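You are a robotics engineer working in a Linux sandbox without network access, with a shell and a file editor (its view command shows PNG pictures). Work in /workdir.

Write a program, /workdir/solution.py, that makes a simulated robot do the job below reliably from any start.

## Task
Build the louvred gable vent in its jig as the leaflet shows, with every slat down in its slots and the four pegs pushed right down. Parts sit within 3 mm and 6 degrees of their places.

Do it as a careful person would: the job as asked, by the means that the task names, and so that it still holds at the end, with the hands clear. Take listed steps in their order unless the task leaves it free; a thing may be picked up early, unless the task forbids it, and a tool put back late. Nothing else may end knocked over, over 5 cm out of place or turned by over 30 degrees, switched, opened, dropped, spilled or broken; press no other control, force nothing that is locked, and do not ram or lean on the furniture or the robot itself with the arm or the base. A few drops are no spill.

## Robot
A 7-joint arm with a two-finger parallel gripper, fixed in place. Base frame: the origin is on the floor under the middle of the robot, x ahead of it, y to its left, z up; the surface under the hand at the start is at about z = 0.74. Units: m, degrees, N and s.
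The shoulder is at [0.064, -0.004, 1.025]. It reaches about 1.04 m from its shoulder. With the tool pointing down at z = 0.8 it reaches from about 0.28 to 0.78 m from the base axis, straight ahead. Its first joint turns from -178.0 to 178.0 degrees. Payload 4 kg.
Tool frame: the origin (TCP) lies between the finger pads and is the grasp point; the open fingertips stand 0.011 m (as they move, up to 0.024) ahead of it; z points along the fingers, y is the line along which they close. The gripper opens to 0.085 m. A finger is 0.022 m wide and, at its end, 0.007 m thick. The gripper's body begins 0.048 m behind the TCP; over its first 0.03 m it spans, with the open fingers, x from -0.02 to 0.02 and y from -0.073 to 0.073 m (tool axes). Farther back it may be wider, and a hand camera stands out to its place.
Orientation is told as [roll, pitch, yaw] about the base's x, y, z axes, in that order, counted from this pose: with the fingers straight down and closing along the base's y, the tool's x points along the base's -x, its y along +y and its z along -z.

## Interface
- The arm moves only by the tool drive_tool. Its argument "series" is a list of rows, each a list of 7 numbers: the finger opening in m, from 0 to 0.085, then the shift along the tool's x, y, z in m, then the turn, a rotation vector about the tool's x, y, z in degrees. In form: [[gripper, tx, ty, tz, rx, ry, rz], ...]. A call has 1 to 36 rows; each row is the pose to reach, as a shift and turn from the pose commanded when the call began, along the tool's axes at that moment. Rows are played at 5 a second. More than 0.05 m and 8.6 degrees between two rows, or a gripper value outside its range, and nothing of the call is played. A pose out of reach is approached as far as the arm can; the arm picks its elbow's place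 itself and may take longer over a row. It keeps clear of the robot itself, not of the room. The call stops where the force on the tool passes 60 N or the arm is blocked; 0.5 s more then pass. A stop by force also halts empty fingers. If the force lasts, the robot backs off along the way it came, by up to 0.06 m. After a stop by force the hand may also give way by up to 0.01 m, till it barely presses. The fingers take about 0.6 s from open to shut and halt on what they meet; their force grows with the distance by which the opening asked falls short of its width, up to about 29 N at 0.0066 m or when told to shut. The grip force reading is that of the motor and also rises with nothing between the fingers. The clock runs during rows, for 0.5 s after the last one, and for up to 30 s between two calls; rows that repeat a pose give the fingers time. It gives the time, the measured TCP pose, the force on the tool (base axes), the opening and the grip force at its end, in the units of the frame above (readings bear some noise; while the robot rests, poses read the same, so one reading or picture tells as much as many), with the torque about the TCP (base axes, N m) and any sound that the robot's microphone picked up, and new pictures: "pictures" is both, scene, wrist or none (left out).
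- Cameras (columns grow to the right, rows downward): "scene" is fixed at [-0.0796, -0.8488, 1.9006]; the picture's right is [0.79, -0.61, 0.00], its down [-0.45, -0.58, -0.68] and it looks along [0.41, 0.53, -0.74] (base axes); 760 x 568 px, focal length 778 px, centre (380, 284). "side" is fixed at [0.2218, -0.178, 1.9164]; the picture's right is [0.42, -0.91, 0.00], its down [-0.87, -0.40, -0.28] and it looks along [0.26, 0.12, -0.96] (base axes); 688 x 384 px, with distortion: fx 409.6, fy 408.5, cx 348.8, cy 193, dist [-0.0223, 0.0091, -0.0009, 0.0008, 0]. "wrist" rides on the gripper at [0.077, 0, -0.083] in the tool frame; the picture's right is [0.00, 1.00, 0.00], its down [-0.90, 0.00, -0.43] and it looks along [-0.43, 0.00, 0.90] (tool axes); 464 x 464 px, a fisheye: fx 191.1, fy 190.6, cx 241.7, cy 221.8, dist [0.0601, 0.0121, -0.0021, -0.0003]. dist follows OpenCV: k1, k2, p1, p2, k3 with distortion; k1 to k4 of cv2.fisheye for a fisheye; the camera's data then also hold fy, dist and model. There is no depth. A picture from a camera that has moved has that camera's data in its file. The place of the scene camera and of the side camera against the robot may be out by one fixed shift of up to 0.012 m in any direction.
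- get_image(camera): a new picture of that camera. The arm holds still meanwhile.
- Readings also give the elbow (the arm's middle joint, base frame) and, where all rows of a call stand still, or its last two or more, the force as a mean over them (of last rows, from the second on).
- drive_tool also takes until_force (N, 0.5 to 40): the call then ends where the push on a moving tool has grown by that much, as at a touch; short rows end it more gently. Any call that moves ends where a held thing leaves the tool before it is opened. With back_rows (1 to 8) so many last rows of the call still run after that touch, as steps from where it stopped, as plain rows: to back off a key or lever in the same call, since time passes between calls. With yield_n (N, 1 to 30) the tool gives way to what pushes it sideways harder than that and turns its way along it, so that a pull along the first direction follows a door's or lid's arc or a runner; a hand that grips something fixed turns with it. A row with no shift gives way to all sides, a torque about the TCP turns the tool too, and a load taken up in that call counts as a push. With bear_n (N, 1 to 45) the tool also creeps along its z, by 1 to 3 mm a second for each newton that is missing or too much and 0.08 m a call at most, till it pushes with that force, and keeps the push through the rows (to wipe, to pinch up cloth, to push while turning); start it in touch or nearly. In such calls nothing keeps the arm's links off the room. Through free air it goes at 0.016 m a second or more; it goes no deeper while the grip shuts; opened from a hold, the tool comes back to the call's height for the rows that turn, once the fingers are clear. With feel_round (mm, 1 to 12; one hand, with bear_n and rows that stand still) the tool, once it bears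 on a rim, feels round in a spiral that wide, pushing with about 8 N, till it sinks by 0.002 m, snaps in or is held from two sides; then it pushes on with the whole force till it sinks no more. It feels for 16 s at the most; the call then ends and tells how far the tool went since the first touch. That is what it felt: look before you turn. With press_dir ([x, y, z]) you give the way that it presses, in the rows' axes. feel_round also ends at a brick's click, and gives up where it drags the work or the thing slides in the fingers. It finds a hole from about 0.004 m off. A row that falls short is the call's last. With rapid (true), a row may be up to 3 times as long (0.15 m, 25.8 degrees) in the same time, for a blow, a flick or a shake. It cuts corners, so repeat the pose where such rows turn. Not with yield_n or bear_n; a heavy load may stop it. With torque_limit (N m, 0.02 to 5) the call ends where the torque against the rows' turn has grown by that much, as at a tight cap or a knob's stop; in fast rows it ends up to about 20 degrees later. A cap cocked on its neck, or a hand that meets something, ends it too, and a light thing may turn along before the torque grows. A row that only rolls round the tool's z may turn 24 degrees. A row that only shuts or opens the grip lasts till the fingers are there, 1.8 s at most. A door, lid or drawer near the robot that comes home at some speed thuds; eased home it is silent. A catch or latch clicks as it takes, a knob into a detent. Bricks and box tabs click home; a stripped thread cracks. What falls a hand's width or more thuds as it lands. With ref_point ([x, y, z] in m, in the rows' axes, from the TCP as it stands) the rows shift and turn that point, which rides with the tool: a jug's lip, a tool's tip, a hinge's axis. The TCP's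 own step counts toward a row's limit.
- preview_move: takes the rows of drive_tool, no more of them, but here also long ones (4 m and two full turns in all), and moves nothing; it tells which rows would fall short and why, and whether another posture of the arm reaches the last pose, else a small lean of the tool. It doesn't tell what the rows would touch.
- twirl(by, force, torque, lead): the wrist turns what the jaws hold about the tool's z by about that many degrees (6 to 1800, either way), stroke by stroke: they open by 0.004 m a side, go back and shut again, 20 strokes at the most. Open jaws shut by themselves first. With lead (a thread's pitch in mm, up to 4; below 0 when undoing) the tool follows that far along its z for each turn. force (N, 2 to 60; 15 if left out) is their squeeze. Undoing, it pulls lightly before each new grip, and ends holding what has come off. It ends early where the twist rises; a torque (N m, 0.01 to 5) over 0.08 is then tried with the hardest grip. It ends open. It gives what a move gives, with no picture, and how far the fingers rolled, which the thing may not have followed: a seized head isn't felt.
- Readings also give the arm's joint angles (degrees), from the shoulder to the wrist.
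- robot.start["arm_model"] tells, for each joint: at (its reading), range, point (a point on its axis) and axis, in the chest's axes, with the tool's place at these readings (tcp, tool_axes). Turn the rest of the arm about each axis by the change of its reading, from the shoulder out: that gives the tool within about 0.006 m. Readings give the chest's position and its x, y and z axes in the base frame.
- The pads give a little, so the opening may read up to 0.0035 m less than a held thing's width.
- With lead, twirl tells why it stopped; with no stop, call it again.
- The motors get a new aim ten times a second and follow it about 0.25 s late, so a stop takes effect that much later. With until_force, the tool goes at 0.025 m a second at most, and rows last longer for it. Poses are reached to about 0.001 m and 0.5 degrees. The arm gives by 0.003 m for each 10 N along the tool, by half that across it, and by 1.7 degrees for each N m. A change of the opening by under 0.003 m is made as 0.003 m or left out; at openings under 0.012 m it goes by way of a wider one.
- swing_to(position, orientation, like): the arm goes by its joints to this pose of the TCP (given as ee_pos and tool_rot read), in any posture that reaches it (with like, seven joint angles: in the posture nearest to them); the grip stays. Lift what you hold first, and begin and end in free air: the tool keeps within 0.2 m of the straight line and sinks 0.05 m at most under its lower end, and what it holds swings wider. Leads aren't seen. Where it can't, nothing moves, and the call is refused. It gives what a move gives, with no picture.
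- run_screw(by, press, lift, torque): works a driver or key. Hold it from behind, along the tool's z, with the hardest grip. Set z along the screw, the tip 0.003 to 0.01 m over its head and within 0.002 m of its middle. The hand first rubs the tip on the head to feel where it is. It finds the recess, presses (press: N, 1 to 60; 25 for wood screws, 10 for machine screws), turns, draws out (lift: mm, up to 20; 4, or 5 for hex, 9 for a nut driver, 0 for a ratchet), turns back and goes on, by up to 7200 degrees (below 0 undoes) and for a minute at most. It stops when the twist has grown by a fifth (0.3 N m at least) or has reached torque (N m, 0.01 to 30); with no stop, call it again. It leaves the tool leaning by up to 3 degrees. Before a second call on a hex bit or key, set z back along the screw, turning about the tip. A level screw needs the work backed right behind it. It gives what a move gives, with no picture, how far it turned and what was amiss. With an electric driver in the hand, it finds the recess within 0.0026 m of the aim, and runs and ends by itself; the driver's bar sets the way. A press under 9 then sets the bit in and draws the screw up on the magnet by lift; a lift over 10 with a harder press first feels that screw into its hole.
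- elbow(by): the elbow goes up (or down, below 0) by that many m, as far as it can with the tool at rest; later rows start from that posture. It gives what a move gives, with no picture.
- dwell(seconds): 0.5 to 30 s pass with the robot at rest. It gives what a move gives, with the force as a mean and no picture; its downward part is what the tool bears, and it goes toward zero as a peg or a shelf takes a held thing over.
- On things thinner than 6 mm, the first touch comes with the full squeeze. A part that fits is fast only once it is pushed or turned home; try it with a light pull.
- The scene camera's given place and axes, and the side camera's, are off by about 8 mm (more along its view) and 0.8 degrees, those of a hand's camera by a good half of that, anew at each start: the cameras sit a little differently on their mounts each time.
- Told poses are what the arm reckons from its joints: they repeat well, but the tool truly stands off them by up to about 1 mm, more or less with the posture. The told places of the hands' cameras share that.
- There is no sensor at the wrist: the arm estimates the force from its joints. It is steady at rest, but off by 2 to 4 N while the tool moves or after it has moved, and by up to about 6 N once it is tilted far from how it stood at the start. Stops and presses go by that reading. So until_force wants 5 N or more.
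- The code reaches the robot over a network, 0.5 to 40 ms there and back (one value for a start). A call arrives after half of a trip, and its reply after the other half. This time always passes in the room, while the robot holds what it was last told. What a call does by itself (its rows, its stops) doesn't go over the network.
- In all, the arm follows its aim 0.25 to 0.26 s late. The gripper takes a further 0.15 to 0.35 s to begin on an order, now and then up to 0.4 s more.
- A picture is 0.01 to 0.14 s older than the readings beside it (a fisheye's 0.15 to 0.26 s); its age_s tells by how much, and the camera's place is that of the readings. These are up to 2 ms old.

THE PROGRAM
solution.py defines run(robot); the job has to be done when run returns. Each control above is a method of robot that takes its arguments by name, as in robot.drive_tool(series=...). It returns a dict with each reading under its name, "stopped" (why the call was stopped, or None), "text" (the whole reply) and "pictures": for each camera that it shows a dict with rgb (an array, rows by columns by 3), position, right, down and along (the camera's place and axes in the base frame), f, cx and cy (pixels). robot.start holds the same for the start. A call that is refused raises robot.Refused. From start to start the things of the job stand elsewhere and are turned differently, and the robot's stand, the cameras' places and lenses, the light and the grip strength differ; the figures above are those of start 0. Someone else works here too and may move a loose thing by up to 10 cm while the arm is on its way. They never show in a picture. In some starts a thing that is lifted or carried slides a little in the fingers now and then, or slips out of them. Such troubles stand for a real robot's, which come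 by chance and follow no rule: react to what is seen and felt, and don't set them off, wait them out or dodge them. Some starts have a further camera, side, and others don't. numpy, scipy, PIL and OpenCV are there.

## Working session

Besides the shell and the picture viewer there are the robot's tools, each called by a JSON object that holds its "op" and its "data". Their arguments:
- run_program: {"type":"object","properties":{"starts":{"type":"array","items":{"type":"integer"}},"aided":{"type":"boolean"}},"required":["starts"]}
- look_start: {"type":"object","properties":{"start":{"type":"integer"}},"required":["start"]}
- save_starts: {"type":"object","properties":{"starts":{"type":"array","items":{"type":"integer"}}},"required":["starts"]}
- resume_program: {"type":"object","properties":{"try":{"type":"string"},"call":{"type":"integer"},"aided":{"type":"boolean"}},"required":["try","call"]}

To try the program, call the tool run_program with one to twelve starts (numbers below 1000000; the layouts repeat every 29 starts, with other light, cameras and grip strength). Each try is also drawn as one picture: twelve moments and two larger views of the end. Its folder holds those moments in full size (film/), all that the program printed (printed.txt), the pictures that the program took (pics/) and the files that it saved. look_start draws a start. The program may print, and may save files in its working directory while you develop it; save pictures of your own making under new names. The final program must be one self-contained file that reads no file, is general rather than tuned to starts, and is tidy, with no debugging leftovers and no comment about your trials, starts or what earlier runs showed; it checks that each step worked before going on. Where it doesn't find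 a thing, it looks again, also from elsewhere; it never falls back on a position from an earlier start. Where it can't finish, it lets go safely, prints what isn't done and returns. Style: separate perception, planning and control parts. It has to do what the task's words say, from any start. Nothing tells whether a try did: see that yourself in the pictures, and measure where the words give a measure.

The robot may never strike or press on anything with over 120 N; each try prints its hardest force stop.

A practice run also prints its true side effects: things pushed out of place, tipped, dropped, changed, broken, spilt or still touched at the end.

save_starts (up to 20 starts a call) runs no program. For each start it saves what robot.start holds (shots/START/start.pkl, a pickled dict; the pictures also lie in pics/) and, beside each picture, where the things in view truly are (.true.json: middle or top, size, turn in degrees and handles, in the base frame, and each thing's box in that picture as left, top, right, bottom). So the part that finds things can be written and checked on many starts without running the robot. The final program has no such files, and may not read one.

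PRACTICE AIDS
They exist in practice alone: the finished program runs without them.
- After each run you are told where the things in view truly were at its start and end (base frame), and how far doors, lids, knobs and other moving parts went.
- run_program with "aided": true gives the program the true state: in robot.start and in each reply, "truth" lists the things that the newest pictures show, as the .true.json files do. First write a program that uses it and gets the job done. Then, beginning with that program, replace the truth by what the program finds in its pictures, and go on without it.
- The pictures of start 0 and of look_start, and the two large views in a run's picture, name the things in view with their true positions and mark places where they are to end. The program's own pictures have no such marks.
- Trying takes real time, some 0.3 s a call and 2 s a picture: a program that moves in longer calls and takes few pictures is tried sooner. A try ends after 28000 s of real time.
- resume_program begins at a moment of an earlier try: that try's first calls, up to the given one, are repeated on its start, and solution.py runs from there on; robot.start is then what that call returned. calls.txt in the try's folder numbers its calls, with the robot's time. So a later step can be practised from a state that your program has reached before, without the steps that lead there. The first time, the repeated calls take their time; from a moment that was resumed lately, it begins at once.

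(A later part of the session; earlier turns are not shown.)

```bash
cd /workdir; cat src/50_job.py
```

```text
class Scout:
    """Takes the hand over the table, and keeps the bench up to date from what its camera sees."""

    # Places of the camera in the jig's frame: (x, y, z, bearing) for the jig, (x, y) for the kit.
    JIG_SPOTS = ((0.1, -0.03, 0.27, 0), (0, -0.06, 0.3, 90), (-0.1, -0.03, 0.27, 180),
                 (-0.13, 0, 0.21, 165), (0, 0.03, 0.21, 90), (0.13, 0, 0.21, 15))
    KIT_SPOTS = (((0.3, -0.1), (0.55, -0.05), (0.33, 0.08), (0, -0.2), (-0.3, -0.12), (-0.3, 0.08), (-0.5, 0.03)),
                 ((-0.5, -0.15), (-0.4, 0), (-0.15, -0.2), (0.15, -0.2), (0.42, 0), (0.5, -0.2), (0.55, 0.1)))

    def __init__(self, arm, bench):
        self.arm, self.bench = arm, bench
        self.fresh = []     # bodies that the last look around has borne out

    def travel(self, goal, load=None):
        arm = self.arm
        poses = route(arm.kinematics, arm.aim, goal, arm.opening, load, self.bench.bodies())
        if poses is None:
            raise Trouble("there is no free way for the arm")
        if not arm.follow(poses):
            raise Trouble("the arm was stopped on its way")

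    def view_from(self, position, bearing=None):
        """A list with the view from about a position; empty if the arm can't get there."""
        pose = plan_view(self.arm.kinematics, np.asarray(position), bearing)
        if pose is None or clearance(hand_at(pose, WIDE), self.bench.bodies()) < 0.02:
            return []
        self.travel(pose)
        self.arm.set_grip(WIDE)
        return [self.arm.look()]

    def survey_jig(self):
        """Looks round the arm till it finds the jig; gives the views taken."""
        arm, views = self.arm, []
        axis = arm.kinematics.shoulder * [1, 1, 0]
        for azimuth in (25, -25, 75, -75, 125, -125, -50, 0, 50):
            position = axis + apply(turn(azimuth * Z), (0.56, 0, TABLE_Z + 0.43))
            if not views:
                arm.swing(viewpoint(position, azimuth))
            views += self.view_from(position)
            arm.eye.balance(views)
            frame = find_jig(views[-2:], axis + apply(turn(azimuth * Z), 0.3 * X), 0.75) if len(views) > 1 else None
            if frame is not None:
                close = [view for *spot, bearing in self.JIG_SPOTS
                         for view in self.view_from(apply(frame, spot), heading(frame[:3, 0]) + bearing)]
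                if self.bench.find_jig(views, close, frame, arm.eye):
                    return views + close
        raise Trouble("the jig is not to be seen")

    def survey_kit(self, views):
        """Looks all over the table for what is missing."""
        jig = self.bench.jig
        for spots, needed in zip(self.KIT_SPOTS, (0.45, 0.38)):
            views = views + [view for spot in spots for view in self.view_from(apply(jig.pose, (*spot, 0.3)))]
            if self.bench.search(views, jig.centre, 0.8, needed):
                break

    def look_around(self, middle):
        """Checks the things about a place, and looks for any that have gone."""
        views = [view for x, y in ((0.08, 0), (0, 0.08), (-0.08, 0), (0, -0.08))
                 for view in self.view_from((middle[0] + x, middle[1] + y, TABLE_Z + 0.24))]
        self.bench.review(views, middle)
        if not self.bench.search(views, middle, 0.35, 0.55):
            self.survey_kit(views)
        self.fresh = self.bench.near(middle)

    def confirm(self, views, body):
        if not self.bench.confirm(views, body) and body not in self.fresh:
            raise Trouble("it is not where it was")

    def inspect(self, part, bearing=None):
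        """Makes sure from above that a low part, or its holder, still is in its place; gives the views."""
        if part.highest > TABLE_Z + 0.14:
            return []
        views = self.view_from((*part.centre[:2], part.highest + 0.17), bearing)
        self.confirm(views, part.holder or part)
        return views


class Builder:
    """Surveys the table, then takes the parts one by one and seats them."""

    def __init__(self, robot):
        self.arm, self.bench = Arm(robot), Bench()
        self.scout, self.kinematics = Scout(self.arm, self.bench), self.arm.kinematics
        self.held = self.origin = self.grasp = None     # the part in the hand, as it lay, and how it is held
        self.doubt = None                               # a place about which things may have moved
        self.step = "finding the kit"

    def build(self):
        self.scout.survey_kit(self.scout.survey_jig())
        for seat in seats(self.bench):
            self.step = seat.label
            self.install(seat)

    def install(self, seat):
        """Brings a part into a seat, by as many moves as that takes; after a trouble it takes stock."""
        self.scout.fresh = []
        for _ in range(12):
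            try:
                self.take_stock()
                if self.work_towards(seat):
                    return
                reason = "no part can be brought there"
            except Trouble as trouble:
                reason = str(trouble)
        raise Trouble(reason)

    def work_towards(self, seat):
        """Makes the best move towards filling a seat; tells whether it is filled."""
        plan = next(filter(None, plans_for(self.kinematics, self.bench, seat)), None)
        if plan is None:
            self.doubt = (self.bench.parts(seat.shape) + [self.bench.jig])[0].centre
        elif isinstance(plan, Push):
            self.push(plan.part, plan.opening, plan.start, plan.way)
        elif plan.seat is not seat:
            self.take(plan.part, plan.grasp, seat)
            self.park(plan.seat, plan.grasp.seated)
        else:
            self.take(plan.part, plan.grasp, seat)
            self.put(seat, plan.grasp.seated, plan.grasp.short)
            self.check(seat)
            return True
        return False

    def take_stock(self):
        """Empties the hand, and finds out where things are after a trouble."""
        if self.held and self.arm.holding:
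            self.park(Parking(self.origin))
            self.doubt = self.origin.centre
        if self.held:
            dropped = self.arm.pose @ self.held.pose
            self.bench.stray(self.origin, dropped, False)
            self.held, self.doubt = None, dropped[:3, 3]
        if self.doubt is not None:
            self.scout.look_around(self.doubt)
            self.doubt = None

    def push(self, part, opening, start, way):
        """Shifts a part a way along the table with the fingertips."""
        arm, planned = self.arm, part.centre.copy()
        self.doubt = planned
        self.scout.inspect(part)
        start = shift(*(part.centre - planned)[:2]) @ start
        arm.set_grip(opening)
        self.scout.travel(raised(start, 0.05))
        if arm.follow([start], step=0.005, until_force=8):
            arm.follow([shift(*way) @ start], step=0.005, until_force=15)
            gone = max(distance_between(arm.pose, start) - PUSH_GAP, 0)
            part.pose = shift(*gone * unit(way)) @ part.pose
            self.doubt = part.centre
            arm.follow([shift(*-PUSH_GAP * unit(way)) @ arm.aim], step=0.005)
        arm.follow([raised(arm.aim, 0.04)], step=0.01)

    def take(self, part, grasp, seat):
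        """Takes a part and lifts it off."""
        arm, bench, hold = self.arm, self.bench, grasp.hold
        self.doubt = part.centre
        views = self.scout.inspect(part, heading((part.pose @ grasp.taken @ hold.pose)[:3, 0]))
        arm.set_grip(grasp.opening)
        self.scout.travel(hold.clear_of(part.pose @ grasp.taken))
        self.scout.confirm(views + [arm.look()], part)
        above, goal = hold.clear_of(part.pose @ grasp.taken), part.pose @ grasp.taken @ hold.pose
        arm.follow([blend(above, goal, 0.2), goal], step=0.005, until_force=8)
        if distance_between(arm.pose, goal) < 0.003:
            arm.set_grip(0.0)
        if not -0.004 < arm.opening - hold.width < 0.002:
            arm.set_grip(grasp.opening)
            arm.follow([above], step=0.01)
            raise Trouble("the fingers missed it")
        view = arm.look()
        bench.pick(part)
        part.pose = part.pose @ grasp.taken
        self.held, self.origin, self.grasp, self.doubt = in_hand(view, part, hold.pose, bench.bodies()), part, grasp, None
        arm.holding = arm.opening
        lift = (seat.travel + 0.01) * seat.up if distance_between(part.pose, seat.pose) < 0.03 else 0.03 * Z
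        if not arm.follow([shift(*lift) @ arm.aim], step=0.01, until_force=20):
            raise Trouble("it is stuck")

    def aim(self, seat, spin):
        """Looks at the held part and its seat; gives the told tool pose that puts it there."""
        view = self.arm.look()
        if self.held.shape not in SMALL:
            locate_held(view, self.held, self.bench.bodies())
            if self.grasp.hold.bite(self.held) < 0.005 and not isinstance(seat, Parking):
                raise Trouble("it has slid too far in the fingers")
        self.bench.sight(view, self.held, PINCHED)
        return seat.pose @ spin @ inverse(self.held.pose) @ inverse(view.slack)

    def put(self, seat, spin, short):
        """Puts the held part in a seat, lets go, and draws the hand off."""
        arm = self.arm
        goal = seat.pose @ spin @ inverse(self.held.pose)
        self.scout.travel(seat.backed_out(goal, seat.travel + 0.025), self.held)
        goal = self.aim(seat, spin)
        for _ in range(4):
            arm.follow([seat.backed_out(goal, seat.travel + (0.016 if seat.shape in SMALL else 0.008))], step=0.01)
            goal = self.aim(seat, spin)
            try:
                if self.insert(seat, goal, short) < seat.secure:
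                    break
            except Slipped:     # it may have dropped into its seat; the check will tell
                break
        else:
            arm.follow([seat.backed_out(goal, seat.travel + 0.025)], step=0.01)
            raise Trouble("it doesn't go in")
        arm.set_grip(self.grasp.hold.width + RELEASE)
        self.held = None
        arm.follow([arm.aim @ shift(*self.grasp.hold.out)], step=0.01)

    def park(self, parking, spin=UPRIGHT):
        self.put(parking, spin, 0.0)
        self.bench.stray(parking.body, parking.pose, True)

    def insert(self, seat, goal, short):
        """Works the held part in, as far as it goes or till it is short by some way; tells how far out it is."""
        arm = self.arm

        def height():
            return float((arm.pose - goal)[:3, 3] @ seat.up)

        def work_in(start):
            arm.play(wiggle(seat, goal, start, start - 0.004), touching=True)
            return height() < start - 0.0015

        for lip in seat.lips:
            if height() > lip - 0.002:
                free = arm.follow([seat.backed_out(goal, lip - 0.001)], step=0.003, until_force=8, touching=True)
                if not work_in((lip if free else height()) - 0.001):
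                    return height()
        for _ in range(3):
            arm.follow([seat.backed_out(goal, short or -0.012)], step=0.0025, until_force=10, touching=True)
            if height() < max(short + 0.002, min(seat.secure, 0.016)) or not work_in(height() - 0.001):
                break
        return height()

    def press(self, seat):
        """Pushes a part home with the shut fingertips; tells how far it then stands out."""
        arm = self.arm
        top = plan_press(self.kinematics, seat, self.bench.bodies(), arm.aim)
        if top is None:
            raise Trouble("it can't be pushed home")
        arm.set_grip(0.0)
        self.scout.travel(seat.backed_out(top, seat.secure + 0.005))
        for force in (22 if seat.shape is PEG else 10, 35):
            arm.follow([seat.backed_out(top, -0.015)], step=0.002, until_force=force, touching=True)
            height = float((arm.pose - top)[:3, 3] @ seat.up)
            arm.follow([seat.backed_out(top, max(height, 0) + 0.02)], step=0.01)
            if height < 0.002:
                break
        return height

    def check(self, seat):
        """Makes sure that the part just put in is home: by touch if it is small, else by sight."""
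        part = Body(seat.shape, seat.pose, LEANING)
        if seat.shape in SMALL:
            part.pose = seat.backed_out(seat.pose, self.press(seat))
            there = (part.pose - seat.pose)[:3, 3] @ seat.up > -0.004
        else:
            there = self.bench.sight(self.arm.look(), part, RELEASED) > 0.6
        if there and distance_between(part.pose, seat.pose) < 0.0025 and angle_between(part.pose, seat.pose) < 1.5:
            self.bench.seated.append(Body(seat.shape, seat.pose))
            return
        self.doubt = part.centre
        self.bench.stray(part, part.pose, there)
        raise Trouble("it doesn't sit in its place")

    def stand_clear(self):
        """Puts back whatever is in the hand, and lifts the hand off the work."""
        arm = self.arm
        with contextlib.suppress(Trouble):
            if arm.holding:
                self.park(Parking(self.origin))
        with contextlib.suppress(Trouble):
            if arm.holding:
                arm.follow([raised(arm.aim, TABLE_Z - arm.aim[2, 3])], step=0.005, until_force=8, touching=True)
                arm.set_grip(self.grasp.hold.width + RELEASE)
        arm.follow([raised(arm.aim, 0.1)])


def run(robot):
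    builder = Builder(robot)
    try:
        builder.build()
    except (Trouble, robot.Refused) as trouble:
        print(f"Not done: {builder.step} and all steps after it, because {trouble}.")
    builder.stand_clear()
```

```bash
cd /workdir; cat src/20_perception.py
```

```text
# ----------------------------------------------------------------------------------------------
# Perception
# ----------------------------------------------------------------------------------------------

FIELD_RADIUS = 224      # of the fisheye's picture, in pixels
FIELD_ROWS = 336        # below this row the picture shows only the hand
TONE = 1.6              # edges lie truest in pictures raised to this power
PROFILE = np.arange(-12, 12.01, 0.5)


def hidden_by(boxes, points, eye):
    """Which points some box hides from the eye; all in the boxes' frame."""
    rays = eye - points
    rays[np.abs(rays) < 1e-9] = 1e-9
    near = (boxes[:, None, 0] + 0.0006 - points) / rays
    far = (boxes[:, None, 1] - 0.0006 - points) / rays
    enter, leave = np.minimum(near, far).max(axis=2), np.maximum(near, far).min(axis=2)
    return ((enter < leave) & (leave > 0) & (enter < 1)).any(axis=0)


class Eye:
    """The wrist camera's true place on its mount and its colour cast; shared by all its pictures."""

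    def __init__(self):
        self.pose, self.cast = CAMERA_MOUNT.copy(), np.zeros(3)

    def balance(self, views):
        """Takes the cast from the table, the coolest large surface in the views."""
        logs = np.vstack([view.logs[view.area > 0] for view in views])
        logs = logs[(logs[:, 1] > np.median(logs[:, 1])) & (logs.max(axis=1) < np.log(250))]
        warmth = logs[:, 0] - logs[:, 2]
        cool = logs[warmth < np.percentile(warmth, 30)]
        self.cast = np.median(cool - cool[:, 1:2], axis=0)


class View:
    """A picture of the wrist camera, with the pose from which it was taken."""

    def __init__(self, picture, opening, eye):
        self.rgb, self.opening, self.eye = picture["rgb"][:FIELD_ROWS].copy(), opening, eye
        self.focal = np.array([picture["f"], picture["fy"]])
        self.middle = np.array([picture["cx"], picture["cy"]])
        self.distortion = np.asarray(picture["dist"])
        told = pose_from_axes(*(picture[key] for key in ("position", "right", "down", "along")))
        self.told_tool = told @ inverse(CAMERA_MOUNT)
        self.slack = np.eye(4)      # true tool pose against the told one
        self.toned = (255 * (self.rgb / 255.0) ** TONE).astype(np.float32)
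        self.logs = np.log(cv2.GaussianBlur(self.rgb.astype(np.float32), (0, 0), 0.7) + 10)
        self.area = self.open_area()

    @property
    def tool(self):
        return self.told_tool @ self.slack

    @property
    def camera(self):
        return self.tool @ self.eye.pose

    def pose_of(self, body):
        return self.tool @ body.pose if body.held else body.pose

    def pixels(self, points, camera=None):
        local = apply(inverse(self.camera if camera is None else camera), points)
        radius = np.hypot(local[..., 0], local[..., 1]) + 1e-12
        angle = np.minimum(np.arctan2(radius, local[..., 2]), 1.5)
        scale = angle * np.polyval([*self.distortion[::-1], 1], angle ** 2) / radius
        return self.middle + self.focal * local[..., :2] * scale[..., None]

    def open_area(self):
        """A mask of the pixels that show the room rather than the hand or the lens's rim."""
        mask = np.zeros(self.rgb.shape[:2], np.uint8)
        cv2.circle(mask, tuple(int(v) for v in self.middle), FIELD_RADIUS, 1, -1)
        mask[:3] = mask[-3:] = mask[:, :3] = mask[:, -3:] = 0
        steps = np.array(list(itertools.product((0, 0.5, 1), repeat=3)))
        for low, high in np.array(hand_boxes(self.opening)[:-1]) * MM:
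            low = np.maximum(low, (-1, -1, -0.085))
            points = self.pixels(low + steps * (high - low), self.eye.pose)
            hull = cv2.convexHull(np.round(points).astype(np.int32))
            cv2.fillConvexPoly(mask, hull, 0)
        return cv2.erode(mask, np.ones((5, 5), np.uint8))

    def colours(self):
        """How much each pixel looks like wood of any kind, like red and like dark brown wood: 0 to 1."""
        red, green, blue = np.moveaxis(self.logs - self.eye.cast, -1, 0)
        glare = 0.1 * np.clip((self.logs[..., 0] - np.log(245)) * 12, 0, 1)
        hue = (red - 1.35 * green + 0.35 * blue) / np.maximum(1 - 10 * np.exp(-green), 0.5)
        levels = {"wood": red - blue + glare - 0.1, "red": red - green + glare - 0.24}
        levels["brown"] = np.min([levels["wood"], hue - 0.13, 0.4 * (np.log(160) - green)], axis=0)
        return {name: np.clip(level / 0.1, 0, 1).astype(np.float32) for name, level in levels.items()}

    def silhouette(self, bodies):
        mask = np.zeros(self.area.shape, np.uint8)
        for body in bodies:
            for corners in self.pixels(apply(self.pose_of(body), body.shape.pieces)):
                cv2.fillConvexPoly(mask, cv2.convexHull(np.round(corners).astype(np.int32)), 1)
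        return mask

    def cells(self, pixels):
        """The rows and columns of the picture that are nearest to some pixels."""
        return tuple(np.clip(np.round(pixels[..., 1 - k]), 0, self.area.shape[k] - 1).astype(int) for k in (0, 1))

    def look_up(self, image, pixels, method=cv2.INTER_LINEAR):
        grid = pixels.astype(np.float32)
        if grid.ndim == 2:
            return self.look_up(image, grid[:, None], method)[:, 0] if len(grid) else image[:0, 0]
        return cv2.remap(image, grid[..., 0], grid[..., 1], method)

    def edge_peaks(self, pixels, normals):
        """Offsets along the normals at which edges show, and their strengths from 0 to 1."""
        line = pixels[:, None] + PROFILE[:, None] * normals[:, None]
        aside = normals[:, None, ::-1] * [-0.8, 0.8]
        profile = sum(self.look_up(self.toned, line + k * aside, cv2.INTER_CUBIC) for k in (-1, 0, 1)) / 3
        slope = np.linalg.norm(profile[:, 2:] - profile[:, :-2], axis=2)
        before, here, after = slope[:, :-2], slope[:, 1:-1], slope[:, 2:]
        offsets = PROFILE[2:-2] + 0.25 * (before - after) / np.minimum(before - 2 * here + after, -1e-6)
        grain = 1.0 + 0.22 * np.sqrt(np.maximum(profile[:, 2:-2].mean(axis=2), 0))
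        excess = np.maximum(here / grain - 1, 0) * ((here > before) & (here >= after))
        return offsets, excess / (excess + 3)


class Sighting:
    """The edge samples of a body that a view can show, and where they fall in it."""

    def __init__(self, view, body, others, reach):
        pose, eye = view.pose_of(body), view.camera[:3, 3]
        local_eye = apply(inverse(pose), eye)
        rows = body.shape.samples_from(local_eye)
        rays = unit(local_eye - rows[:, :3])
        facing = np.maximum(np.sum(rays * rows[:, 6:9], axis=1), np.sum(rays * rows[:, 9:12], axis=1))
        rows = rows[(facing > 0.12) & (np.linalg.norm(local_eye - rows[:, :3], axis=1) < reach)]
        points = apply(pose, rows[:, :3])
        keep = view.look_up(view.area, view.pixels(points), cv2.INTER_NEAREST) > 0
        for other in others:
            if keep.any() and lies_between(view.pose_of(other), other.shape, points[keep], eye):
                back = inverse(view.pose_of(other))
                keep[keep] = ~hidden_by(other.shape.boxes, apply(back, points[keep]), apply(back, eye))
        self.body, self.rows, self.points = body, rows[keep], points[keep]
        self.pixels = view.pixels(self.points)
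        step = view.pixels(self.points + MM * self.rows[:, 3:6] @ pose[:3, :3].T) - self.pixels
        self.normals = unit(step)[:, ::-1] * [-1, 1]
        self.weights = np.minimum(1, np.linalg.norm(step, axis=1))
        self.crowded = np.zeros(len(self.points), bool)

    def match(self, view, window):
        """Offsets of the likeliest edges within about a window of pixels, and their strengths."""
        if not len(self.pixels):
            return np.zeros(0), np.zeros(0)
        offsets, strengths = view.edge_peaks(self.pixels, self.normals)
        chances = strengths * np.exp(-0.5 * (offsets / window) ** 2)
        best = np.arange(len(chances)), chances.argmax(axis=1)
        return offsets[best], strengths[best] * (chances[best] > 1e-3)


def lies_between(pose, shape, points, eye):
    """A quick test whether a shape can stand between some points and the eye at all."""
    corners = apply(pose, shape.corners)
    low, high = corners.min(axis=0), corners.max(axis=0)
    if eye[2] > high[2] > points[:, 2].min():
        share = np.maximum(high[2] - points[:, 2:], 0) / np.maximum(eye[2] - points[:, 2:], 1e-6)
        span = np.vstack([points, points + share * (eye - points)])
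    else:
        span = np.vstack([points, eye])
    return bool((span.min(axis=0) < high).all() and (span.max(axis=0) > low).all()
                and points[:, 2].min() < high[2])


def mark_crowded(sightings):
    """Marks samples with a parallel edge so near in the picture that the two run together."""
    pixels, normals, points = (np.vstack([getattr(s, key) for s in sightings])
                               for key in ("pixels", "normals", "points"))
    edges = np.concatenate([s.rows[:, 12] + 1000 * k for k, s in enumerate(sightings)])
    a, b = cKDTree(pixels).query_pairs(4.0, output_type="ndarray").T
    gap = np.abs(np.sum((pixels[a] - pixels[b]) * normals[a], axis=1))
    close = ((edges[a] != edges[b]) & (np.abs(np.sum(normals[a] * normals[b], axis=1)) > 0.97)
             & (gap < 3) & (gap > 0.25))
    crowded = np.zeros(len(pixels), bool)
    crowded[a[close]] = crowded[b[close]] = True
    for sighting, marks in zip(sightings, np.split(crowded, np.cumsum([len(s.pixels) for s in sightings]))):
        sighting.crowded = marks


class Unknown:
    """A pose that a fit may change, by a shift and a turn about a pivot in its parent's frame."""

    def __init__(self, owner, spread, attribute="pose", pivot=None, expected=None):
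        self.owner, self.attribute = owner, attribute
        self.expected = getattr(owner, attribute).copy() if expected is None else expected
        self.pivot = self.expected[:3, 3].copy() if pivot is None else np.asarray(pivot, float)
        self.stiffness = 1 / np.square(spread)

    def change(self):
        """The shift and turn that lead from the expected pose to the present one."""
        motion = getattr(self.owner, self.attribute) @ inverse(self.expected)
        return np.r_[apply(motion, self.pivot) - self.pivot, rotation_vector(motion)]

    def step(self, twist):
        motion = shift(*twist[:3]) @ turn_about(twist[3:], self.pivot)
        setattr(self.owner, self.attribute, motion @ getattr(self.owner, self.attribute))

    def jacobian(self, parent, points, gradients):
        """Pixel offsets per unit of twist, for points that ride with this pose."""
        local, pull = apply(inverse(parent), points), gradients @ parent[:3, :3]
        return np.hstack([pull, np.radians(np.cross(local - self.pivot, pull))])


def fit(views, unknowns, shown, others=(), windows=(4, 3, 2, 1.5, 1, 0.8), reach=0.6):
    """Moves the unknown poses till the edges of the shown bodies lie on edges in the views."""
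    slots = {id(u.owner): (slice(6 * k, 6 * k + 6), u) for k, u in enumerate(unknowns)}
    everything = list(shown) + [body for body in others if body not in shown]
    for window in windows:
        stiffness = np.concatenate([u.stiffness for u in unknowns])
        matrix = np.diag(stiffness)
        vector = -stiffness * np.concatenate([u.change() for u in unknowns])
        for view in views:
            sightings = [Sighting(view, body, everything, reach) for body in shown]
            mark_crowded(sightings)
            for seen in sightings:
                offsets, strengths = seen.match(view, window)
                weights = strengths * seen.weights / (1 + (offsets / (0.6 * window)) ** 2)
                weights *= np.where(seen.crowded, 0.5 if window > 1.5 else 0.05, 1) * 4 / window ** 2
                gradients = np.column_stack([
                    np.sum((view.pixels(seen.points + 1e-4 * axis) - seen.pixels) * seen.normals, axis=1)
                    for axis in (X, Y, Z)]) / 1e-4
                movers = [(seen.body, view.tool if seen.body.held else np.eye(4), 1), (view.eye, view.tool, -1)]
                if not seen.body.held:
                    movers.append((view, view.told_tool, -1))
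                jacobian = np.zeros((len(offsets), len(vector)))
                for owner, parent, sign in movers:
                    if id(owner) in slots:
                        columns, unknown = slots[id(owner)]
                        jacobian[:, columns] = sign * unknown.jacobian(parent, seen.points, gradients)
                matrix += jacobian.T @ (jacobian * weights[:, None])
                vector += jacobian.T @ (weights * offsets)
        for unknown, twist in zip(unknowns, np.linalg.solve(matrix, vector).reshape(-1, 6)):
            unknown.step(twist)
    return np.sqrt(np.diag(np.linalg.inv(matrix))).reshape(-1, 6)


def slack_of(view, spread=0.0003):
    """The small error of the told tool pose in one view, as an unknown."""
    return Unknown(view, [spread] * 3 + [spread * 150] * 3, "slack", (0, 0, 0), np.eye(4))


def edge_support(views, body, others=(), reach=0.6, within=1.0):
    """How well edges in the views bear out a body, both along and across its length: 0 to 1."""
    found, sought = np.zeros(2), np.zeros(2)
    length = np.argmax(body.shape.size)
    for view in views:
        seen = Sighting(view, body, [body, *others], reach)
        offsets, strengths = seen.match(view, within)
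        upward = view.pose_of(body)[2, :3]
        on_top = np.maximum(seen.rows[:, 6:9] @ upward, seen.rows[:, 9:12] @ upward) > 0.5
        weights = seen.weights * np.where(on_top, 1, 0.3)
        across = (np.abs(seen.rows[:, 3 + length]) < 0.9).astype(int)
        hits = np.minimum(1, 2.5 * strengths) * (np.abs(offsets) < within)
        found += np.bincount(across, weights * hits, 2)
        sought += np.bincount(across, weights, 2)
    return float(np.sqrt(np.prod((found + 0.6) / (sought + 2))))


def colour_support(views, body, others=(), colour=None):
    """How well a body's colour, or another, fills its outline in the views, and ends there: 0 to 1."""
    found, sought = np.zeros(2), np.zeros(2)
    for view in views:
        inside, level = view.silhouette([body]), view.colours[colour or body.shape.colour]
        near, far = (cv2.dilate(inside, np.ones((size, size), np.uint8)) for size in (3, 9))
        around = (far > near) & (cv2.dilate(view.silhouette(others), np.ones((3, 3), np.uint8)) == 0)
        for k, (mask, value) in enumerate(((inside > 0, level), (around, 1 - level))):
            mask &= view.area > 0
            found[k] += value[mask].sum()
            sought[k] += mask.sum()
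    fill, rim = (found + [0, 10]) / (sought + [30, 10])
    return float(fill * (1 + rim) / 2)


def overlap(views, bodies, colour):
    """Pixels of a colour within the outline of some bodies, less those of other colours."""
    total = 0.0
    for view in views:
        levels = view.colours[colour][(view.silhouette(bodies) & view.area) > 0]
        total += 2 * levels.sum() - len(levels)
    return total


def climb(score, steps, halvings=3):
    """The numbers, starting from zeros, at which a score is highest; by steps that shrink."""
    steps = np.diag(np.asarray(steps, float))
    place = np.zeros(len(steps))
    best = score(place)
    for _ in range(halvings + 1):
        for _ in range(6):
            before = best
            for step in np.vstack([steps, -steps]):
                value = score(place + step)
                if value > best:
                    best, place = value, place + step
            if best == before:
                break
        steps /= 2
    score(place)
    return place


class PlaneMap:
    """Edges and one colour of several views, laid over each other on a level plane."""

    def __init__(self, views, colour, height, middle, radius, cell):
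        self.middle, self.cell = np.asarray(middle[:2]), cell
        steps = np.arange(-int(radius / cell), int(radius / cell) + 1) * cell
        xs, ys = np.meshgrid(steps + middle[0], steps + middle[1])
        points = np.stack([xs, ys, np.full_like(xs, height)], axis=-1)
        total, weight = np.zeros(xs.shape + (3,), np.float32), np.full(xs.shape, 1e-6, np.float32)
        for view in views:
            pixels = view.pixels(points)
            rays = points - view.camera[:3, 3]
            lengths = np.linalg.norm(rays, axis=-1)
            share = view.look_up(view.area, pixels, cv2.INTER_NEAREST) * (rays[..., 2] / lengths ** 2) ** 4
            logs = view.look_up(view.logs, pixels)
            dx, dy = (cv2.Sobel(logs, cv2.CV_32F, *order) / 8 for order in ((1, 0), (0, 1)))
            stretch = np.sum(dx * dx - dy * dy, axis=-1), np.sum(2 * dx * dy, axis=-1)
            size = np.hypot(*stretch) + 1e-9
            slope = np.sqrt(size) * lengths / (view.focal[0] * cell)
            strength = slope / (slope + 0.1) / size
            layers = stretch[0] * strength, stretch[1] * strength, view.look_up(view.colours[colour], pixels)
            total += np.stack(layers, -1) * share[..., None]
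            weight += share
        self.layers = total / weight[..., None]

    def rectangles(self, length, width, count):
        """The likeliest places (x, y, heading) of a rectangle of the map's colour."""
        size = len(self.layers)
        long, wide = length / self.cell, width / self.cell
        best, best_angle = np.zeros((size, size), np.float32), np.zeros((size, size), np.float32)
        for angle in np.linspace(0, 180, int(long * 0.8), endpoint=False):
            double = np.radians(2 * angle)
            ends = self.layers[..., 0] * np.cos(double) + self.layers[..., 1] * np.sin(double)
            spin = cv2.getRotationMatrix2D(((size - 1) / 2,) * 2, angle, 1)
            ends, fill = (cv2.warpAffine(layer.astype(np.float32), spin, (size, size))
                          for layer in (ends, self.layers[..., 2]))
            score = cv2.blur(fill, (odd(long - 2), odd(wide - 2))) ** 4
            for layer, dx, dy in ((cv2.blur(-ends, (odd(long - 2), 1)), 0, wide / 2),
                                  (cv2.blur(ends, (1, odd(wide - 2))), long / 2, 0),
                                  (1.2 - cv2.blur(fill, (3, odd(wide - 2))), long / 2 + 2.5, 0)):
                layer = np.sqrt(np.maximum(layer, 0.02))
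                for sign in (-1, 1):
                    score *= cv2.warpAffine(layer, np.float32([[1, 0, sign * dx], [0, 1, sign * dy]]), (size, size))
            score = cv2.warpAffine(score, spin, (size, size), flags=cv2.INTER_LINEAR | cv2.WARP_INVERSE_MAP)
            best_angle[score > best] = angle
            best = np.maximum(best, score)
        rows, columns = np.nonzero((best == cv2.dilate(best, np.ones((7, 7), np.uint8))) & (best > 0.002))
        order = np.argsort(-best[rows, columns])[:count]
        return [(*(self.middle + (np.array([c, r]) - (size - 1) / 2) * self.cell), float(best_angle[r, c]))
                for r, c in zip(rows[order], columns[order])]


class EdgeField:
    """How far each pixel of a view is from an edge that no known body accounts for, by direction."""

    def __init__(self, view, known):
        def keys(x, y, doubled):
            return np.column_stack([x, y, 3 * np.cos(doubled), 3 * np.sin(doubled)])

        smooth = cv2.GaussianBlur(view.rgb, (0, 0), 0.8)
        dx, dy = (cv2.Sobel(smooth, cv2.CV_32F, *order) for order in ((1, 0), (0, 1)))
        drawings = view.silhouette([body for body in known if body.shape is LEAFLET])
        rows, columns = np.nonzero(cv2.Canny(smooth, 12, 24, L2gradient=True) & (view.area > drawings))
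        doubled = np.angle(np.sum((dx + 1j * dy) ** 2, axis=-1))[rows, columns]
        explained = [keys(*seen.pixels.T, 2 * np.arctan2(seen.normals[:, 1], seen.normals[:, 0]))
                     for seen in (Sighting(view, body, known, 0.6) for body in known)]
        strange = cKDTree(np.vstack(explained)).query(keys(columns, rows, doubled))[0] > 2.6
        self.view, self.distances = view, np.ones((12, *view.area.shape), np.float32)
        for k, layer in enumerate(self.distances):
            along = strange & (np.cos(doubled - k * np.pi / 6) < -0.8)
            layer[rows[along], columns[along]] = 0
            layer[:] = cv2.distanceTransform(layer.astype(np.uint8), cv2.DIST_L2, 3)

    def hits(self, shape, poses, tolerance):
        """For many poses of a shape: how many of its marks lie on such edges, and how many are in view."""
        view, spins, places = self.view, poses[:, :3, :3], poses[:, :3, 3]
        eyes = np.einsum("nji,nj->ni", spins, view.camera[:3, 3] - places)
        points, tangents, weights = shape.marks_from(eyes, spins[:, 2])
        pixels, ahead = (view.pixels(local @ spins.transpose(0, 2, 1) + places[:, None])
                         for local in (points, points + MM * tangents))
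        steps, cells = ahead - pixels, view.cells(pixels)
        layers = np.round(np.arctan2(steps[..., 1], steps[..., 0]) * 12 / np.pi).astype(int) % 12
        weights = weights * view.area[cells] * np.minimum(1, np.linalg.norm(steps, axis=-1))
        return np.sum([weights / (1 + (self.distances[(layers, *cells)] / tolerance) ** 2), weights], axis=2)


def odd(number):
    return max(1, int(number) // 2 * 2 + 1)
```

```bash
cd /workdir; cat src/25_finding.py
```

```text
def views_of(views, bodies, count):
    """The views in which some bodies show largest."""
    sizes = [int((view.silhouette(bodies) & view.area).sum()) for view in views]
    return [views[k] for k in np.argsort(sizes)[::-1][:count] if sizes[k] > 100]


def credit(views, bodies, others):
    """How well the views bear out a group of bodies, by edges and by colour: 0 to 1."""
    edges = np.mean([edge_support(views, body, [*bodies, *others]) for body in bodies])
    darkness = colour_support(views, bodies[0], others, "brown") / 0.55 if bodies[0].shape is PEG else 1
    return float(edges * colour_support(views, bodies[0], [*bodies[1:], *others]) * min(1, darkness))


def settle(views, group, frame, others):
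    """A group of bodies fitted to the views from a rough frame, as (credit, bodies)."""
    bodies = placed(group, frame)
    fit(views, [Unknown(body, body.freedom) for body in bodies], bodies, others, (3, 2, 1.5, 1))
    bodies[0].holder = group[0].holder
    room = clearance(bodies[0], [other for other in others if other is not group[0].holder], 0.01)
    return credit(views, bodies, others) * np.interp(room, (-0.005, -0.002), (0, 1)), bodies


def onto_colour(views, group, frame):
    """The frame nearby in which a group of bodies covers the most of its colour."""
    def moved(step):
        return frame @ shift(*step[:2]) @ turn(step[2] * Z)

    colour = group[0].shape.colour
    return moved(climb(lambda step: overlap(views, placed(group, moved(step)), colour), (0.008, 0.004, 2), 2))


def find_group(views, group, middle, radius, others, tries=6):
    """The likeliest place of a group of bodies on the table, as (credit, bodies)."""
    main, found = group[0], [(0.0, [])]
    size = np.ptp(apply(main.pose, main.shape.corners), axis=0)[:2]
    plan = PlaneMap(views, main.shape.colour, TABLE_Z + main.highest, middle, radius, min(0.004, size.min() / 5))
    frames = [on_table(x, y, angle + 90 * (size[1] > size[0]))
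              for x, y, angle in plan.rectangles(size.max(), size.min(), 5 * tries)]
    frames = [frame for frame in frames if clearance(placed(group, frame)[0], others, 0.01) > -0.005]
    turns = {SLAT_RACK: range(0, 360, 45), STRIP: [0], SLAT: [0]}.get(main.shape, [0, 180])
    for frame in frames[:tries]:
        near = views_of(views, placed(group, frame), 3)
        for angle in turns if near else ():
            start = frame @ turn(angle * Z)
            found += [settle(near, group, rough, others) for rough in (start, onto_colour(near, group, start))]
        if max(score for score, _ in found) > 0.7:
            break
    return max(found, key=lambda result: result[0])


class Relief:
    """A map of how high the table and some bodies reach about a place."""

    def __init__(self, bodies, place):
        self.middle, heights = place[:2, 3], np.full((600, 600), TABLE_Z, np.float32)
        pieces = [piece for body in bodies if body.shape is not LEAFLET
                  for piece in apply(body.pose, body.shape.pieces)]
        for piece in sorted(pieces, key=lambda corners: corners[:, 2].max()):
            cv2.fillConvexPoly(heights, cv2.convexHull(self.cells(piece)), piece[:, 2].max())
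        self.heights = cv2.erode(heights, np.ones((5, 5), np.uint8)).T

    def cells(self, points):
        return np.clip(np.round((points[..., :2] - self.middle) / 0.002) + 300, 0, 599).astype(np.int32)

    def room(self, shape, poses):
        """How far above the relief a shape is, in each of many poses."""
        spans = [np.linspace(-half, half, 7 if half == shape.high.max() else 2) for half in shape.high - 0.002]
        points = np.array(list(itertools.product(*spans))) @ poses[:, :3, :3].transpose(0, 2, 1) + poses[:, None, :3, 3]
        return np.min(points[..., 2] - 0.002 - self.heights[tuple(self.cells(points).T)].T, axis=1)


def landings(dice, shape, last, spread, count):
    """Random poses in which a part may come to rest after it has fallen from a pose."""
    leans = dice.normal(size=(2, count)) * (dice.random(count) < 0.6)
    yaw, pitch, roll = dice.uniform(-180, 180, count), 12 * leans[0], 25 * leans[1] + dice.choice([0, 90, -90], count)
    if shape is PEG:
        pitch, roll = pitch + dice.choice([0, 45, 90, 90], count), 0 * roll
    else:
        yaw = np.where(dice.random(count) < 0.2, yaw, dice.normal(heading(last[:3, 0]), 14, count))
    poses = np.tile(np.eye(4), (count, 1, 1))
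    poses[:, :3, :3] = Rotation.from_euler("ZYX", np.column_stack([yaw, pitch, roll]), degrees=True).as_matrix()
    poses[:, :2, 3] = dice.normal(last[:2, 3], spread, (count, 2))
    poses[:, 2, 3] = TABLE_Z + np.abs(poses[:, 2, :3]) @ shape.high + np.maximum(dice.normal(0, 0.03, count), 0)
    return poses


def on_colour(views, shape, poses):
    """Those of many poses in which the views show the shape's colour along its length; at least one."""
    axis, colour, wrong = np.argmax(shape.size), "brown" if shape is PEG else shape.colour, 0
    points = poses[:, None, :3, 3] + np.array([[-0.7], [0], [0.7]]) * shape.high[axis] * poses[:, None, :3, axis]
    for view in views:
        level = cv2.dilate(np.maximum(view.colours[colour], 1 - view.area), np.ones((5, 5), np.uint8))
        wrong = wrong + np.sum(1 - level[view.cells(view.pixels(points))], axis=1)
    return poses[wrong <= max(0.4 * len(views), wrong.min())]


def rough_poses(views, part, spread, others):
    """A few distinct poses in which a fallen part would account for the strange edges in the views."""
    def rate(poses, tolerance):
        batches = np.array_split(poses, 1 + len(poses) // 1000)
        found, sought = np.hstack([sum(field.hits(shape, batch, tolerance) for field in fields) for batch in batches])
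        return found / (sought + 15) * np.interp(relief.room(shape, poses), (-0.008, -0.001), (0, 1))

    shape, dice, fields = part.shape, np.random.default_rng(0), [EdgeField(view, others) for view in views]
    relief = Relief([body for body in others if body is not part.holder], part.lost_at)
    poses = landings(dice, shape, part.lost_at, spread, int(spread * 2e6))
    poses[:, 2, 3] -= np.minimum(relief.room(shape, poses), 0)
    levers = np.maximum(np.hypot(np.roll(shape.high, 1), np.roll(shape.high, 2)), 0.03)
    scales = MM * np.r_[np.where(shape.size == shape.size.max(), 3, 1), 1 / levers]
    for keep, size in (1500, 4), (600, 3), (300, 2), (200, 1.5):
        poses = on_colour(views, shape, poses)
        poses = poses[np.argsort(-rate(poses, size))[:keep]]
        scores = rate(poses, size)
        for _ in range(30):
            steps = dice.normal(size=(len(poses), 6)) * scales * size * (dice.random((len(poses), 6)) < 0.5)
            motions = np.tile(np.eye(4), (len(poses), 1, 1))
            motions[:, :3, :3], motions[:, :3, 3] = Rotation.from_rotvec(steps[:, 3:]).as_matrix(), steps[:, :3]
            tried = rate(poses @ motions, size)
            poses[tried > scores], scores = (poses @ motions)[tried > scores], np.maximum(scores, tried)
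        poses = poses[np.argsort(-scores)]
    distinct = []
    for pose in poses:
        if all(cKDTree(apply(other, shape.corners)).query(apply(pose, shape.corners))[0].max() > 0.008
               for other in distinct):
            distinct.append(pose)
    return distinct[:8]


def laid_level(shape, pose, relief):
    """A body that rests square on the relief, as near to a pose as it can."""
    pose = pose @ turn(heading(pose[2]) * Z) if shape is PEG else pose
    axis = np.argmax(np.abs(pose[2, :3]))
    pose = turn_about(np.degrees(np.cross(pose[:3, axis] * np.sign(pose[2, axis]), Z)), pose[:3, 3]) @ pose
    return Body(shape, shift(z=-relief.room(shape, pose[None])[0]) @ pose)


def find_fallen(views, part, spread, others):
    """A part that has come to rest anyhow about where it went missing, as (credit, bodies)."""
    shape, relief, found = part.shape, Relief(others, part.lost_at), []
    flips = {FRONT_JAMB: HALF_TURNS, RAIL: HALF_TURNS[::2], PEG: HALF_TURNS[::2]}.get(shape, [UPRIGHT])
    for pose, flip in itertools.product(rough_poses(views, part, spread, others), flips):
        leaning = Body(shape, pose @ flip, LEANING)
        if part.holder and clearance(leaning, [part.holder]) < -0.002:
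            leaning.holder = part.holder
        near = views_of(views, [leaning], 4)
        score, (leaning,) = settle(near, [leaning], UPRIGHT, others)
        leaning.freedom = RELEASED
        found += [(0.9 * score, [leaning]), settle(near, [laid_level(shape, leaning.pose, relief)], UPRIGHT, others)]
    return max(found, key=lambda result: result[0])


def find_part(views, part, middle, radius, others):
    """A single part, as (credit, bodies): where it last stood, standing elsewhere, or fallen."""
    near = views_of(views, [part], 4)
    found = [settle(near, [part], shift(*step * part.pose[:3, 0]), others) for step in (0, -0.007, 0.007)]
    if max(score for score, _ in found) < 0.65 and part.shape not in SMALL:
        found.append(find_group(views, [resting(part.shape)], middle, radius, others))
    if max(score for score, _ in found) < 0.8 and part.lost_at is not None:
        found.append(find_fallen(views, part, radius / 6, others))
    return max(found, key=lambda result: result[0])


def align_jig(views, frame, eye=None):
    """The jig and its jamb, moved from a rough frame onto their colours; with them the eye."""
    def score(step):
        bodies[:] = placed(JIG_GROUP, frame @ shift(*step[:2]) @ turn(step[2] * Z))
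        if eye:
            eye.pose = shift(*step[3:]) @ CAMERA_MOUNT
        return overlap(views, bodies, "wood") + overlap(views, bodies[1:], "red")

    bodies = []
    climb(score, (0.008, 0.008, 2) + (0.008,) * (3 if eye else 0))
    return bodies


def find_jig(views, middle, radius):
    """The rough frame of the jig, from the red jamb that stands on its board; or None."""
    best, found = 0.75, None
    for x, y, angle in PlaneMap(views, "red", TABLE_Z + 0.055, middle, radius, 0.004).rectangles(0.328, 0.024, 6):
        for frame in (on_table(x, y, angle + flip) @ shift(y=-JAMB_Y * MM) for flip in (0, 180)):
            near = views_of(views, placed(JIG_GROUP, frame), 2)
            jig, jamb = align_jig(near, frame)
            score = np.sqrt(colour_support(near, jig, [jamb]) * colour_support(near, jamb))
            if score > best:
                best, found = score, jig.pose
    return found


def calibrate(views, frame, eye):
    """Fits the jig, its jamb and the camera's place on the hand to views from several sides."""
    bodies = align_jig(views[:3], frame, eye)
    unknowns = [Unknown(body, LYING) for body in bodies] + [Unknown(eye, MOUNTED, expected=CAMERA_MOUNT)]
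    fit(views[:3], unknowns, bodies, windows=(5, 4, 3, 2, 1.5))
    fit(views, unknowns, bodies, windows=(3, 2, 1.5))
    fit(views, unknowns + [slack_of(view) for view in views], bodies, windows=(1.5, 1, 1, 0.8, 0.8))
    return bodies


def find_leaflet(views, jig):
    """The leaflet that leans behind the jig, from its outline."""
    rows = LEAFLET.samples[(LEAFLET.samples[:, 2] > 0) & (LEAFLET.samples[:, 5] == 0)][::3]
    sides = np.equal.outer(rows[:, 12], np.unique(rows[:, 12]))
    grid = list(itertools.product(np.arange(-0.2, 0.2, 0.012), np.arange(0.1, 0.28, 0.008)))
    poses = np.array([[jig.pose @ shift(x, y) @ turn(angle * Z) @ LEAFLET_LEAN for x, y in grid]
                      for angle in range(-18, 19, 2)])
    found, sought = np.zeros((2, *poses.shape[:2], sides.shape[1]))
    for view in views:
        grey = cv2.GaussianBlur(view.logs.mean(axis=2), (0, 0), 1.5)
        slopes = np.dstack([cv2.Sobel(grey, cv2.CV_32F, *order) / 8 for order in ((1, 0), (0, 1))])
        for k, batch in enumerate(poses):
            pixels, ahead = (view.pixels(np.einsum("nij,kj->nki", batch[:, :3, :3], local) + batch[:, None, :3, 3])
                             for local in (rows[:, :3], rows[:, :3] + MM * rows[:, 3:6]))
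            normals = unit(ahead - pixels)[..., ::-1] * [-1, 1]
            across = np.abs(np.sum(view.look_up(slopes, pixels) * normals, axis=-1))
            inside = view.look_up(view.area, pixels, cv2.INTER_NEAREST).astype(float)
            found[k] += (inside * across / (across + 0.02)) @ sides
            sought[k] += inside @ sides
    scores = np.prod(found / (sought + 2) + 0.1, axis=-1)
    return Body(LEAFLET, poses[np.unravel_index(scores.argmax(), scores.shape)])


def in_hand(view, part, hold, others):
    """A part that the fingers have just shut on, as a held body; the pads centre and square it."""
    error = inverse(view.tool) @ part.pose @ hold
    pose = shift(error[0, 3], 0, error[2, 3]) @ turn(rotation_vector(error)[1] * Y) @ inverse(hold)
    held = Body(part.shape, pose, held=True)
    if part.shape not in SMALL:
        fit([view], [Unknown(held, PINCHED)], [held], others, (3, 2, 1.5, 1, 1))
    return held


def locate_held(view, held, others):
    """Fits a held part, which may have slid down or swivelled between the pads."""
    def attempt(drop, pitch):
        start = shift(*-drop * view.tool[2, :3] * [1, 0, 1]) @ turn_about(pitch * Y, pad) @ held.pose
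        body = Body(held.shape, start, held=True)
        fit([view], [Unknown(body, SLIDDEN, pivot=pad)], [body], others, (4, 3, 2, 1.5, 1))
        return edge_support([view], body, others) - 2 * drop - abs(pitch) / 300, body.pose

    pad = (0, 0, fingertip(view.opening) - 0.008)
    starts = itertools.product((0, 0.006, 0.012, 0.018, 0.024), (0, -2, 2, -4.5, 4.5, -8, 8))
    held.pose = max((attempt(*start) for start in starts), key=lambda found: found[0])[1]


class Bench:
    """What is known about the things on the table."""

    SUPPORT = {SLAT_RACK: 0.6, PEG_BLOCK: 0.65, SLAT: 0.55, PEG: 0.4}   # needed for things with faint edges

    def __init__(self):
        self.jig = None
        self.fixtures, self.seated, self.loose = [], [], []
        self.missing = [placed(group, on_table(0, 0, 0)) for group in KIT]      # as they last stood
        self.vacated = []       # the parts that have been taken off the table, as they stood

    def bodies(self, *without):
        return [body for body in self.fixtures + self.seated + self.loose if body not in without]

    def parts(self, shape):
        return [body for body in self.loose if body.shape is shape]

    def is_table(self, point):
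        """Whether a point lies amid the places where things have stood, and so on the table."""
        corners = [apply(body.pose, body.shape.corners) for body in self.bodies() + self.vacated]
        hull = cv2.convexHull(np.vstack(corners)[:, :2].astype(np.float32))
        return cv2.pointPolygonTest(hull, (float(point[0]), float(point[1])), False) >= 0

    def near(self, middle):
        return [body for body in self.loose if np.linalg.norm((body.centre - middle)[:2]) < 0.15]

    def group_of(self, body):
        return [body] + [other for other in self.loose if other.holder is body]

    def pick(self, part):
        self.loose.remove(part)
        if not part.holder and not part.astray:
            self.vacated.append(Body(part.shape, part.pose))

    def stray(self, part, pose, there):
        """Takes in a part that has left the hand outside its seat; one that isn't there is to be looked for."""
        part.astray, part.lost_at = True, pose
        if there:
            self.loose.append(part)
        else:
            self.missing.append([part])

    def find_jig(self, views, close, frame, eye):
        """Takes in the jig and the leaflet, if the close views bear the jig out."""
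        jig, jamb = calibrate(close, frame, eye)
        if credit(close, [jig, jamb], []) > 0.55:
            self.jig, self.seated = jig, [jamb]
            self.fixtures = [jig, find_leaflet(views + close, jig)]
        return self.jig is not None

    def confirm(self, views, body):
        """Fits a loose body afresh; tells whether it still is where it was."""
        fitted = Body(body.shape, body.pose)
        fit(views, [Unknown(fitted, body.freedom)], [fitted], self.bodies(body), (3, 2, 1.5, 1, 1))
        there = edge_support(views, fitted, self.bodies(body)) > self.SUPPORT.get(body.shape, 0.75)
        if there:
            motion = fitted.pose @ inverse(body.pose)
            for member in self.group_of(body):
                member.pose = motion @ member.pose
        return there

    def review(self, views, middle):
        """Counts the loose bodies about a place as missing, unless the views bear them out."""
        for body in self.near(middle):
            if body in self.loose and not self.confirm(views, body):
                group, body.lost_at = self.group_of(body), body.pose
                self.loose = [other for other in self.loose if other not in group]
                self.missing.append(group)

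    def search(self, views, middle, radius, needed):
        """Looks for all that is missing, and takes in what has the needed credit; tells whether that is all."""
        for group in list(self.missing):
            main = group[0]
            if main.shape in PARTS:
                score, bodies = find_part(views, main, middle, radius, self.bodies())
            else:
                score, bodies = find_group(views, placed(group, inverse(main.footing)), middle, radius, self.bodies())
            if score > needed:
                bodies[0].astray = main.astray
                for body in bodies[1:]:
                    body.holder = bodies[0]
                self.loose += bodies
                self.missing.remove(group)
        return not self.missing

    def sight(self, view, subject, spread):
        """Fits a held or released part together with the work in the jig; tells its support."""
        unknowns = [Unknown(subject, spread), slack_of(view, 0.0005)] + [Unknown(body, SEATED) for body in self.seated]
        fit([view], unknowns, [subject, self.jig, *self.seated], self.loose, (4, 3, 2, 1.5, 1, 1), 0.35)
        return edge_support([view], subject, self.bodies())
```

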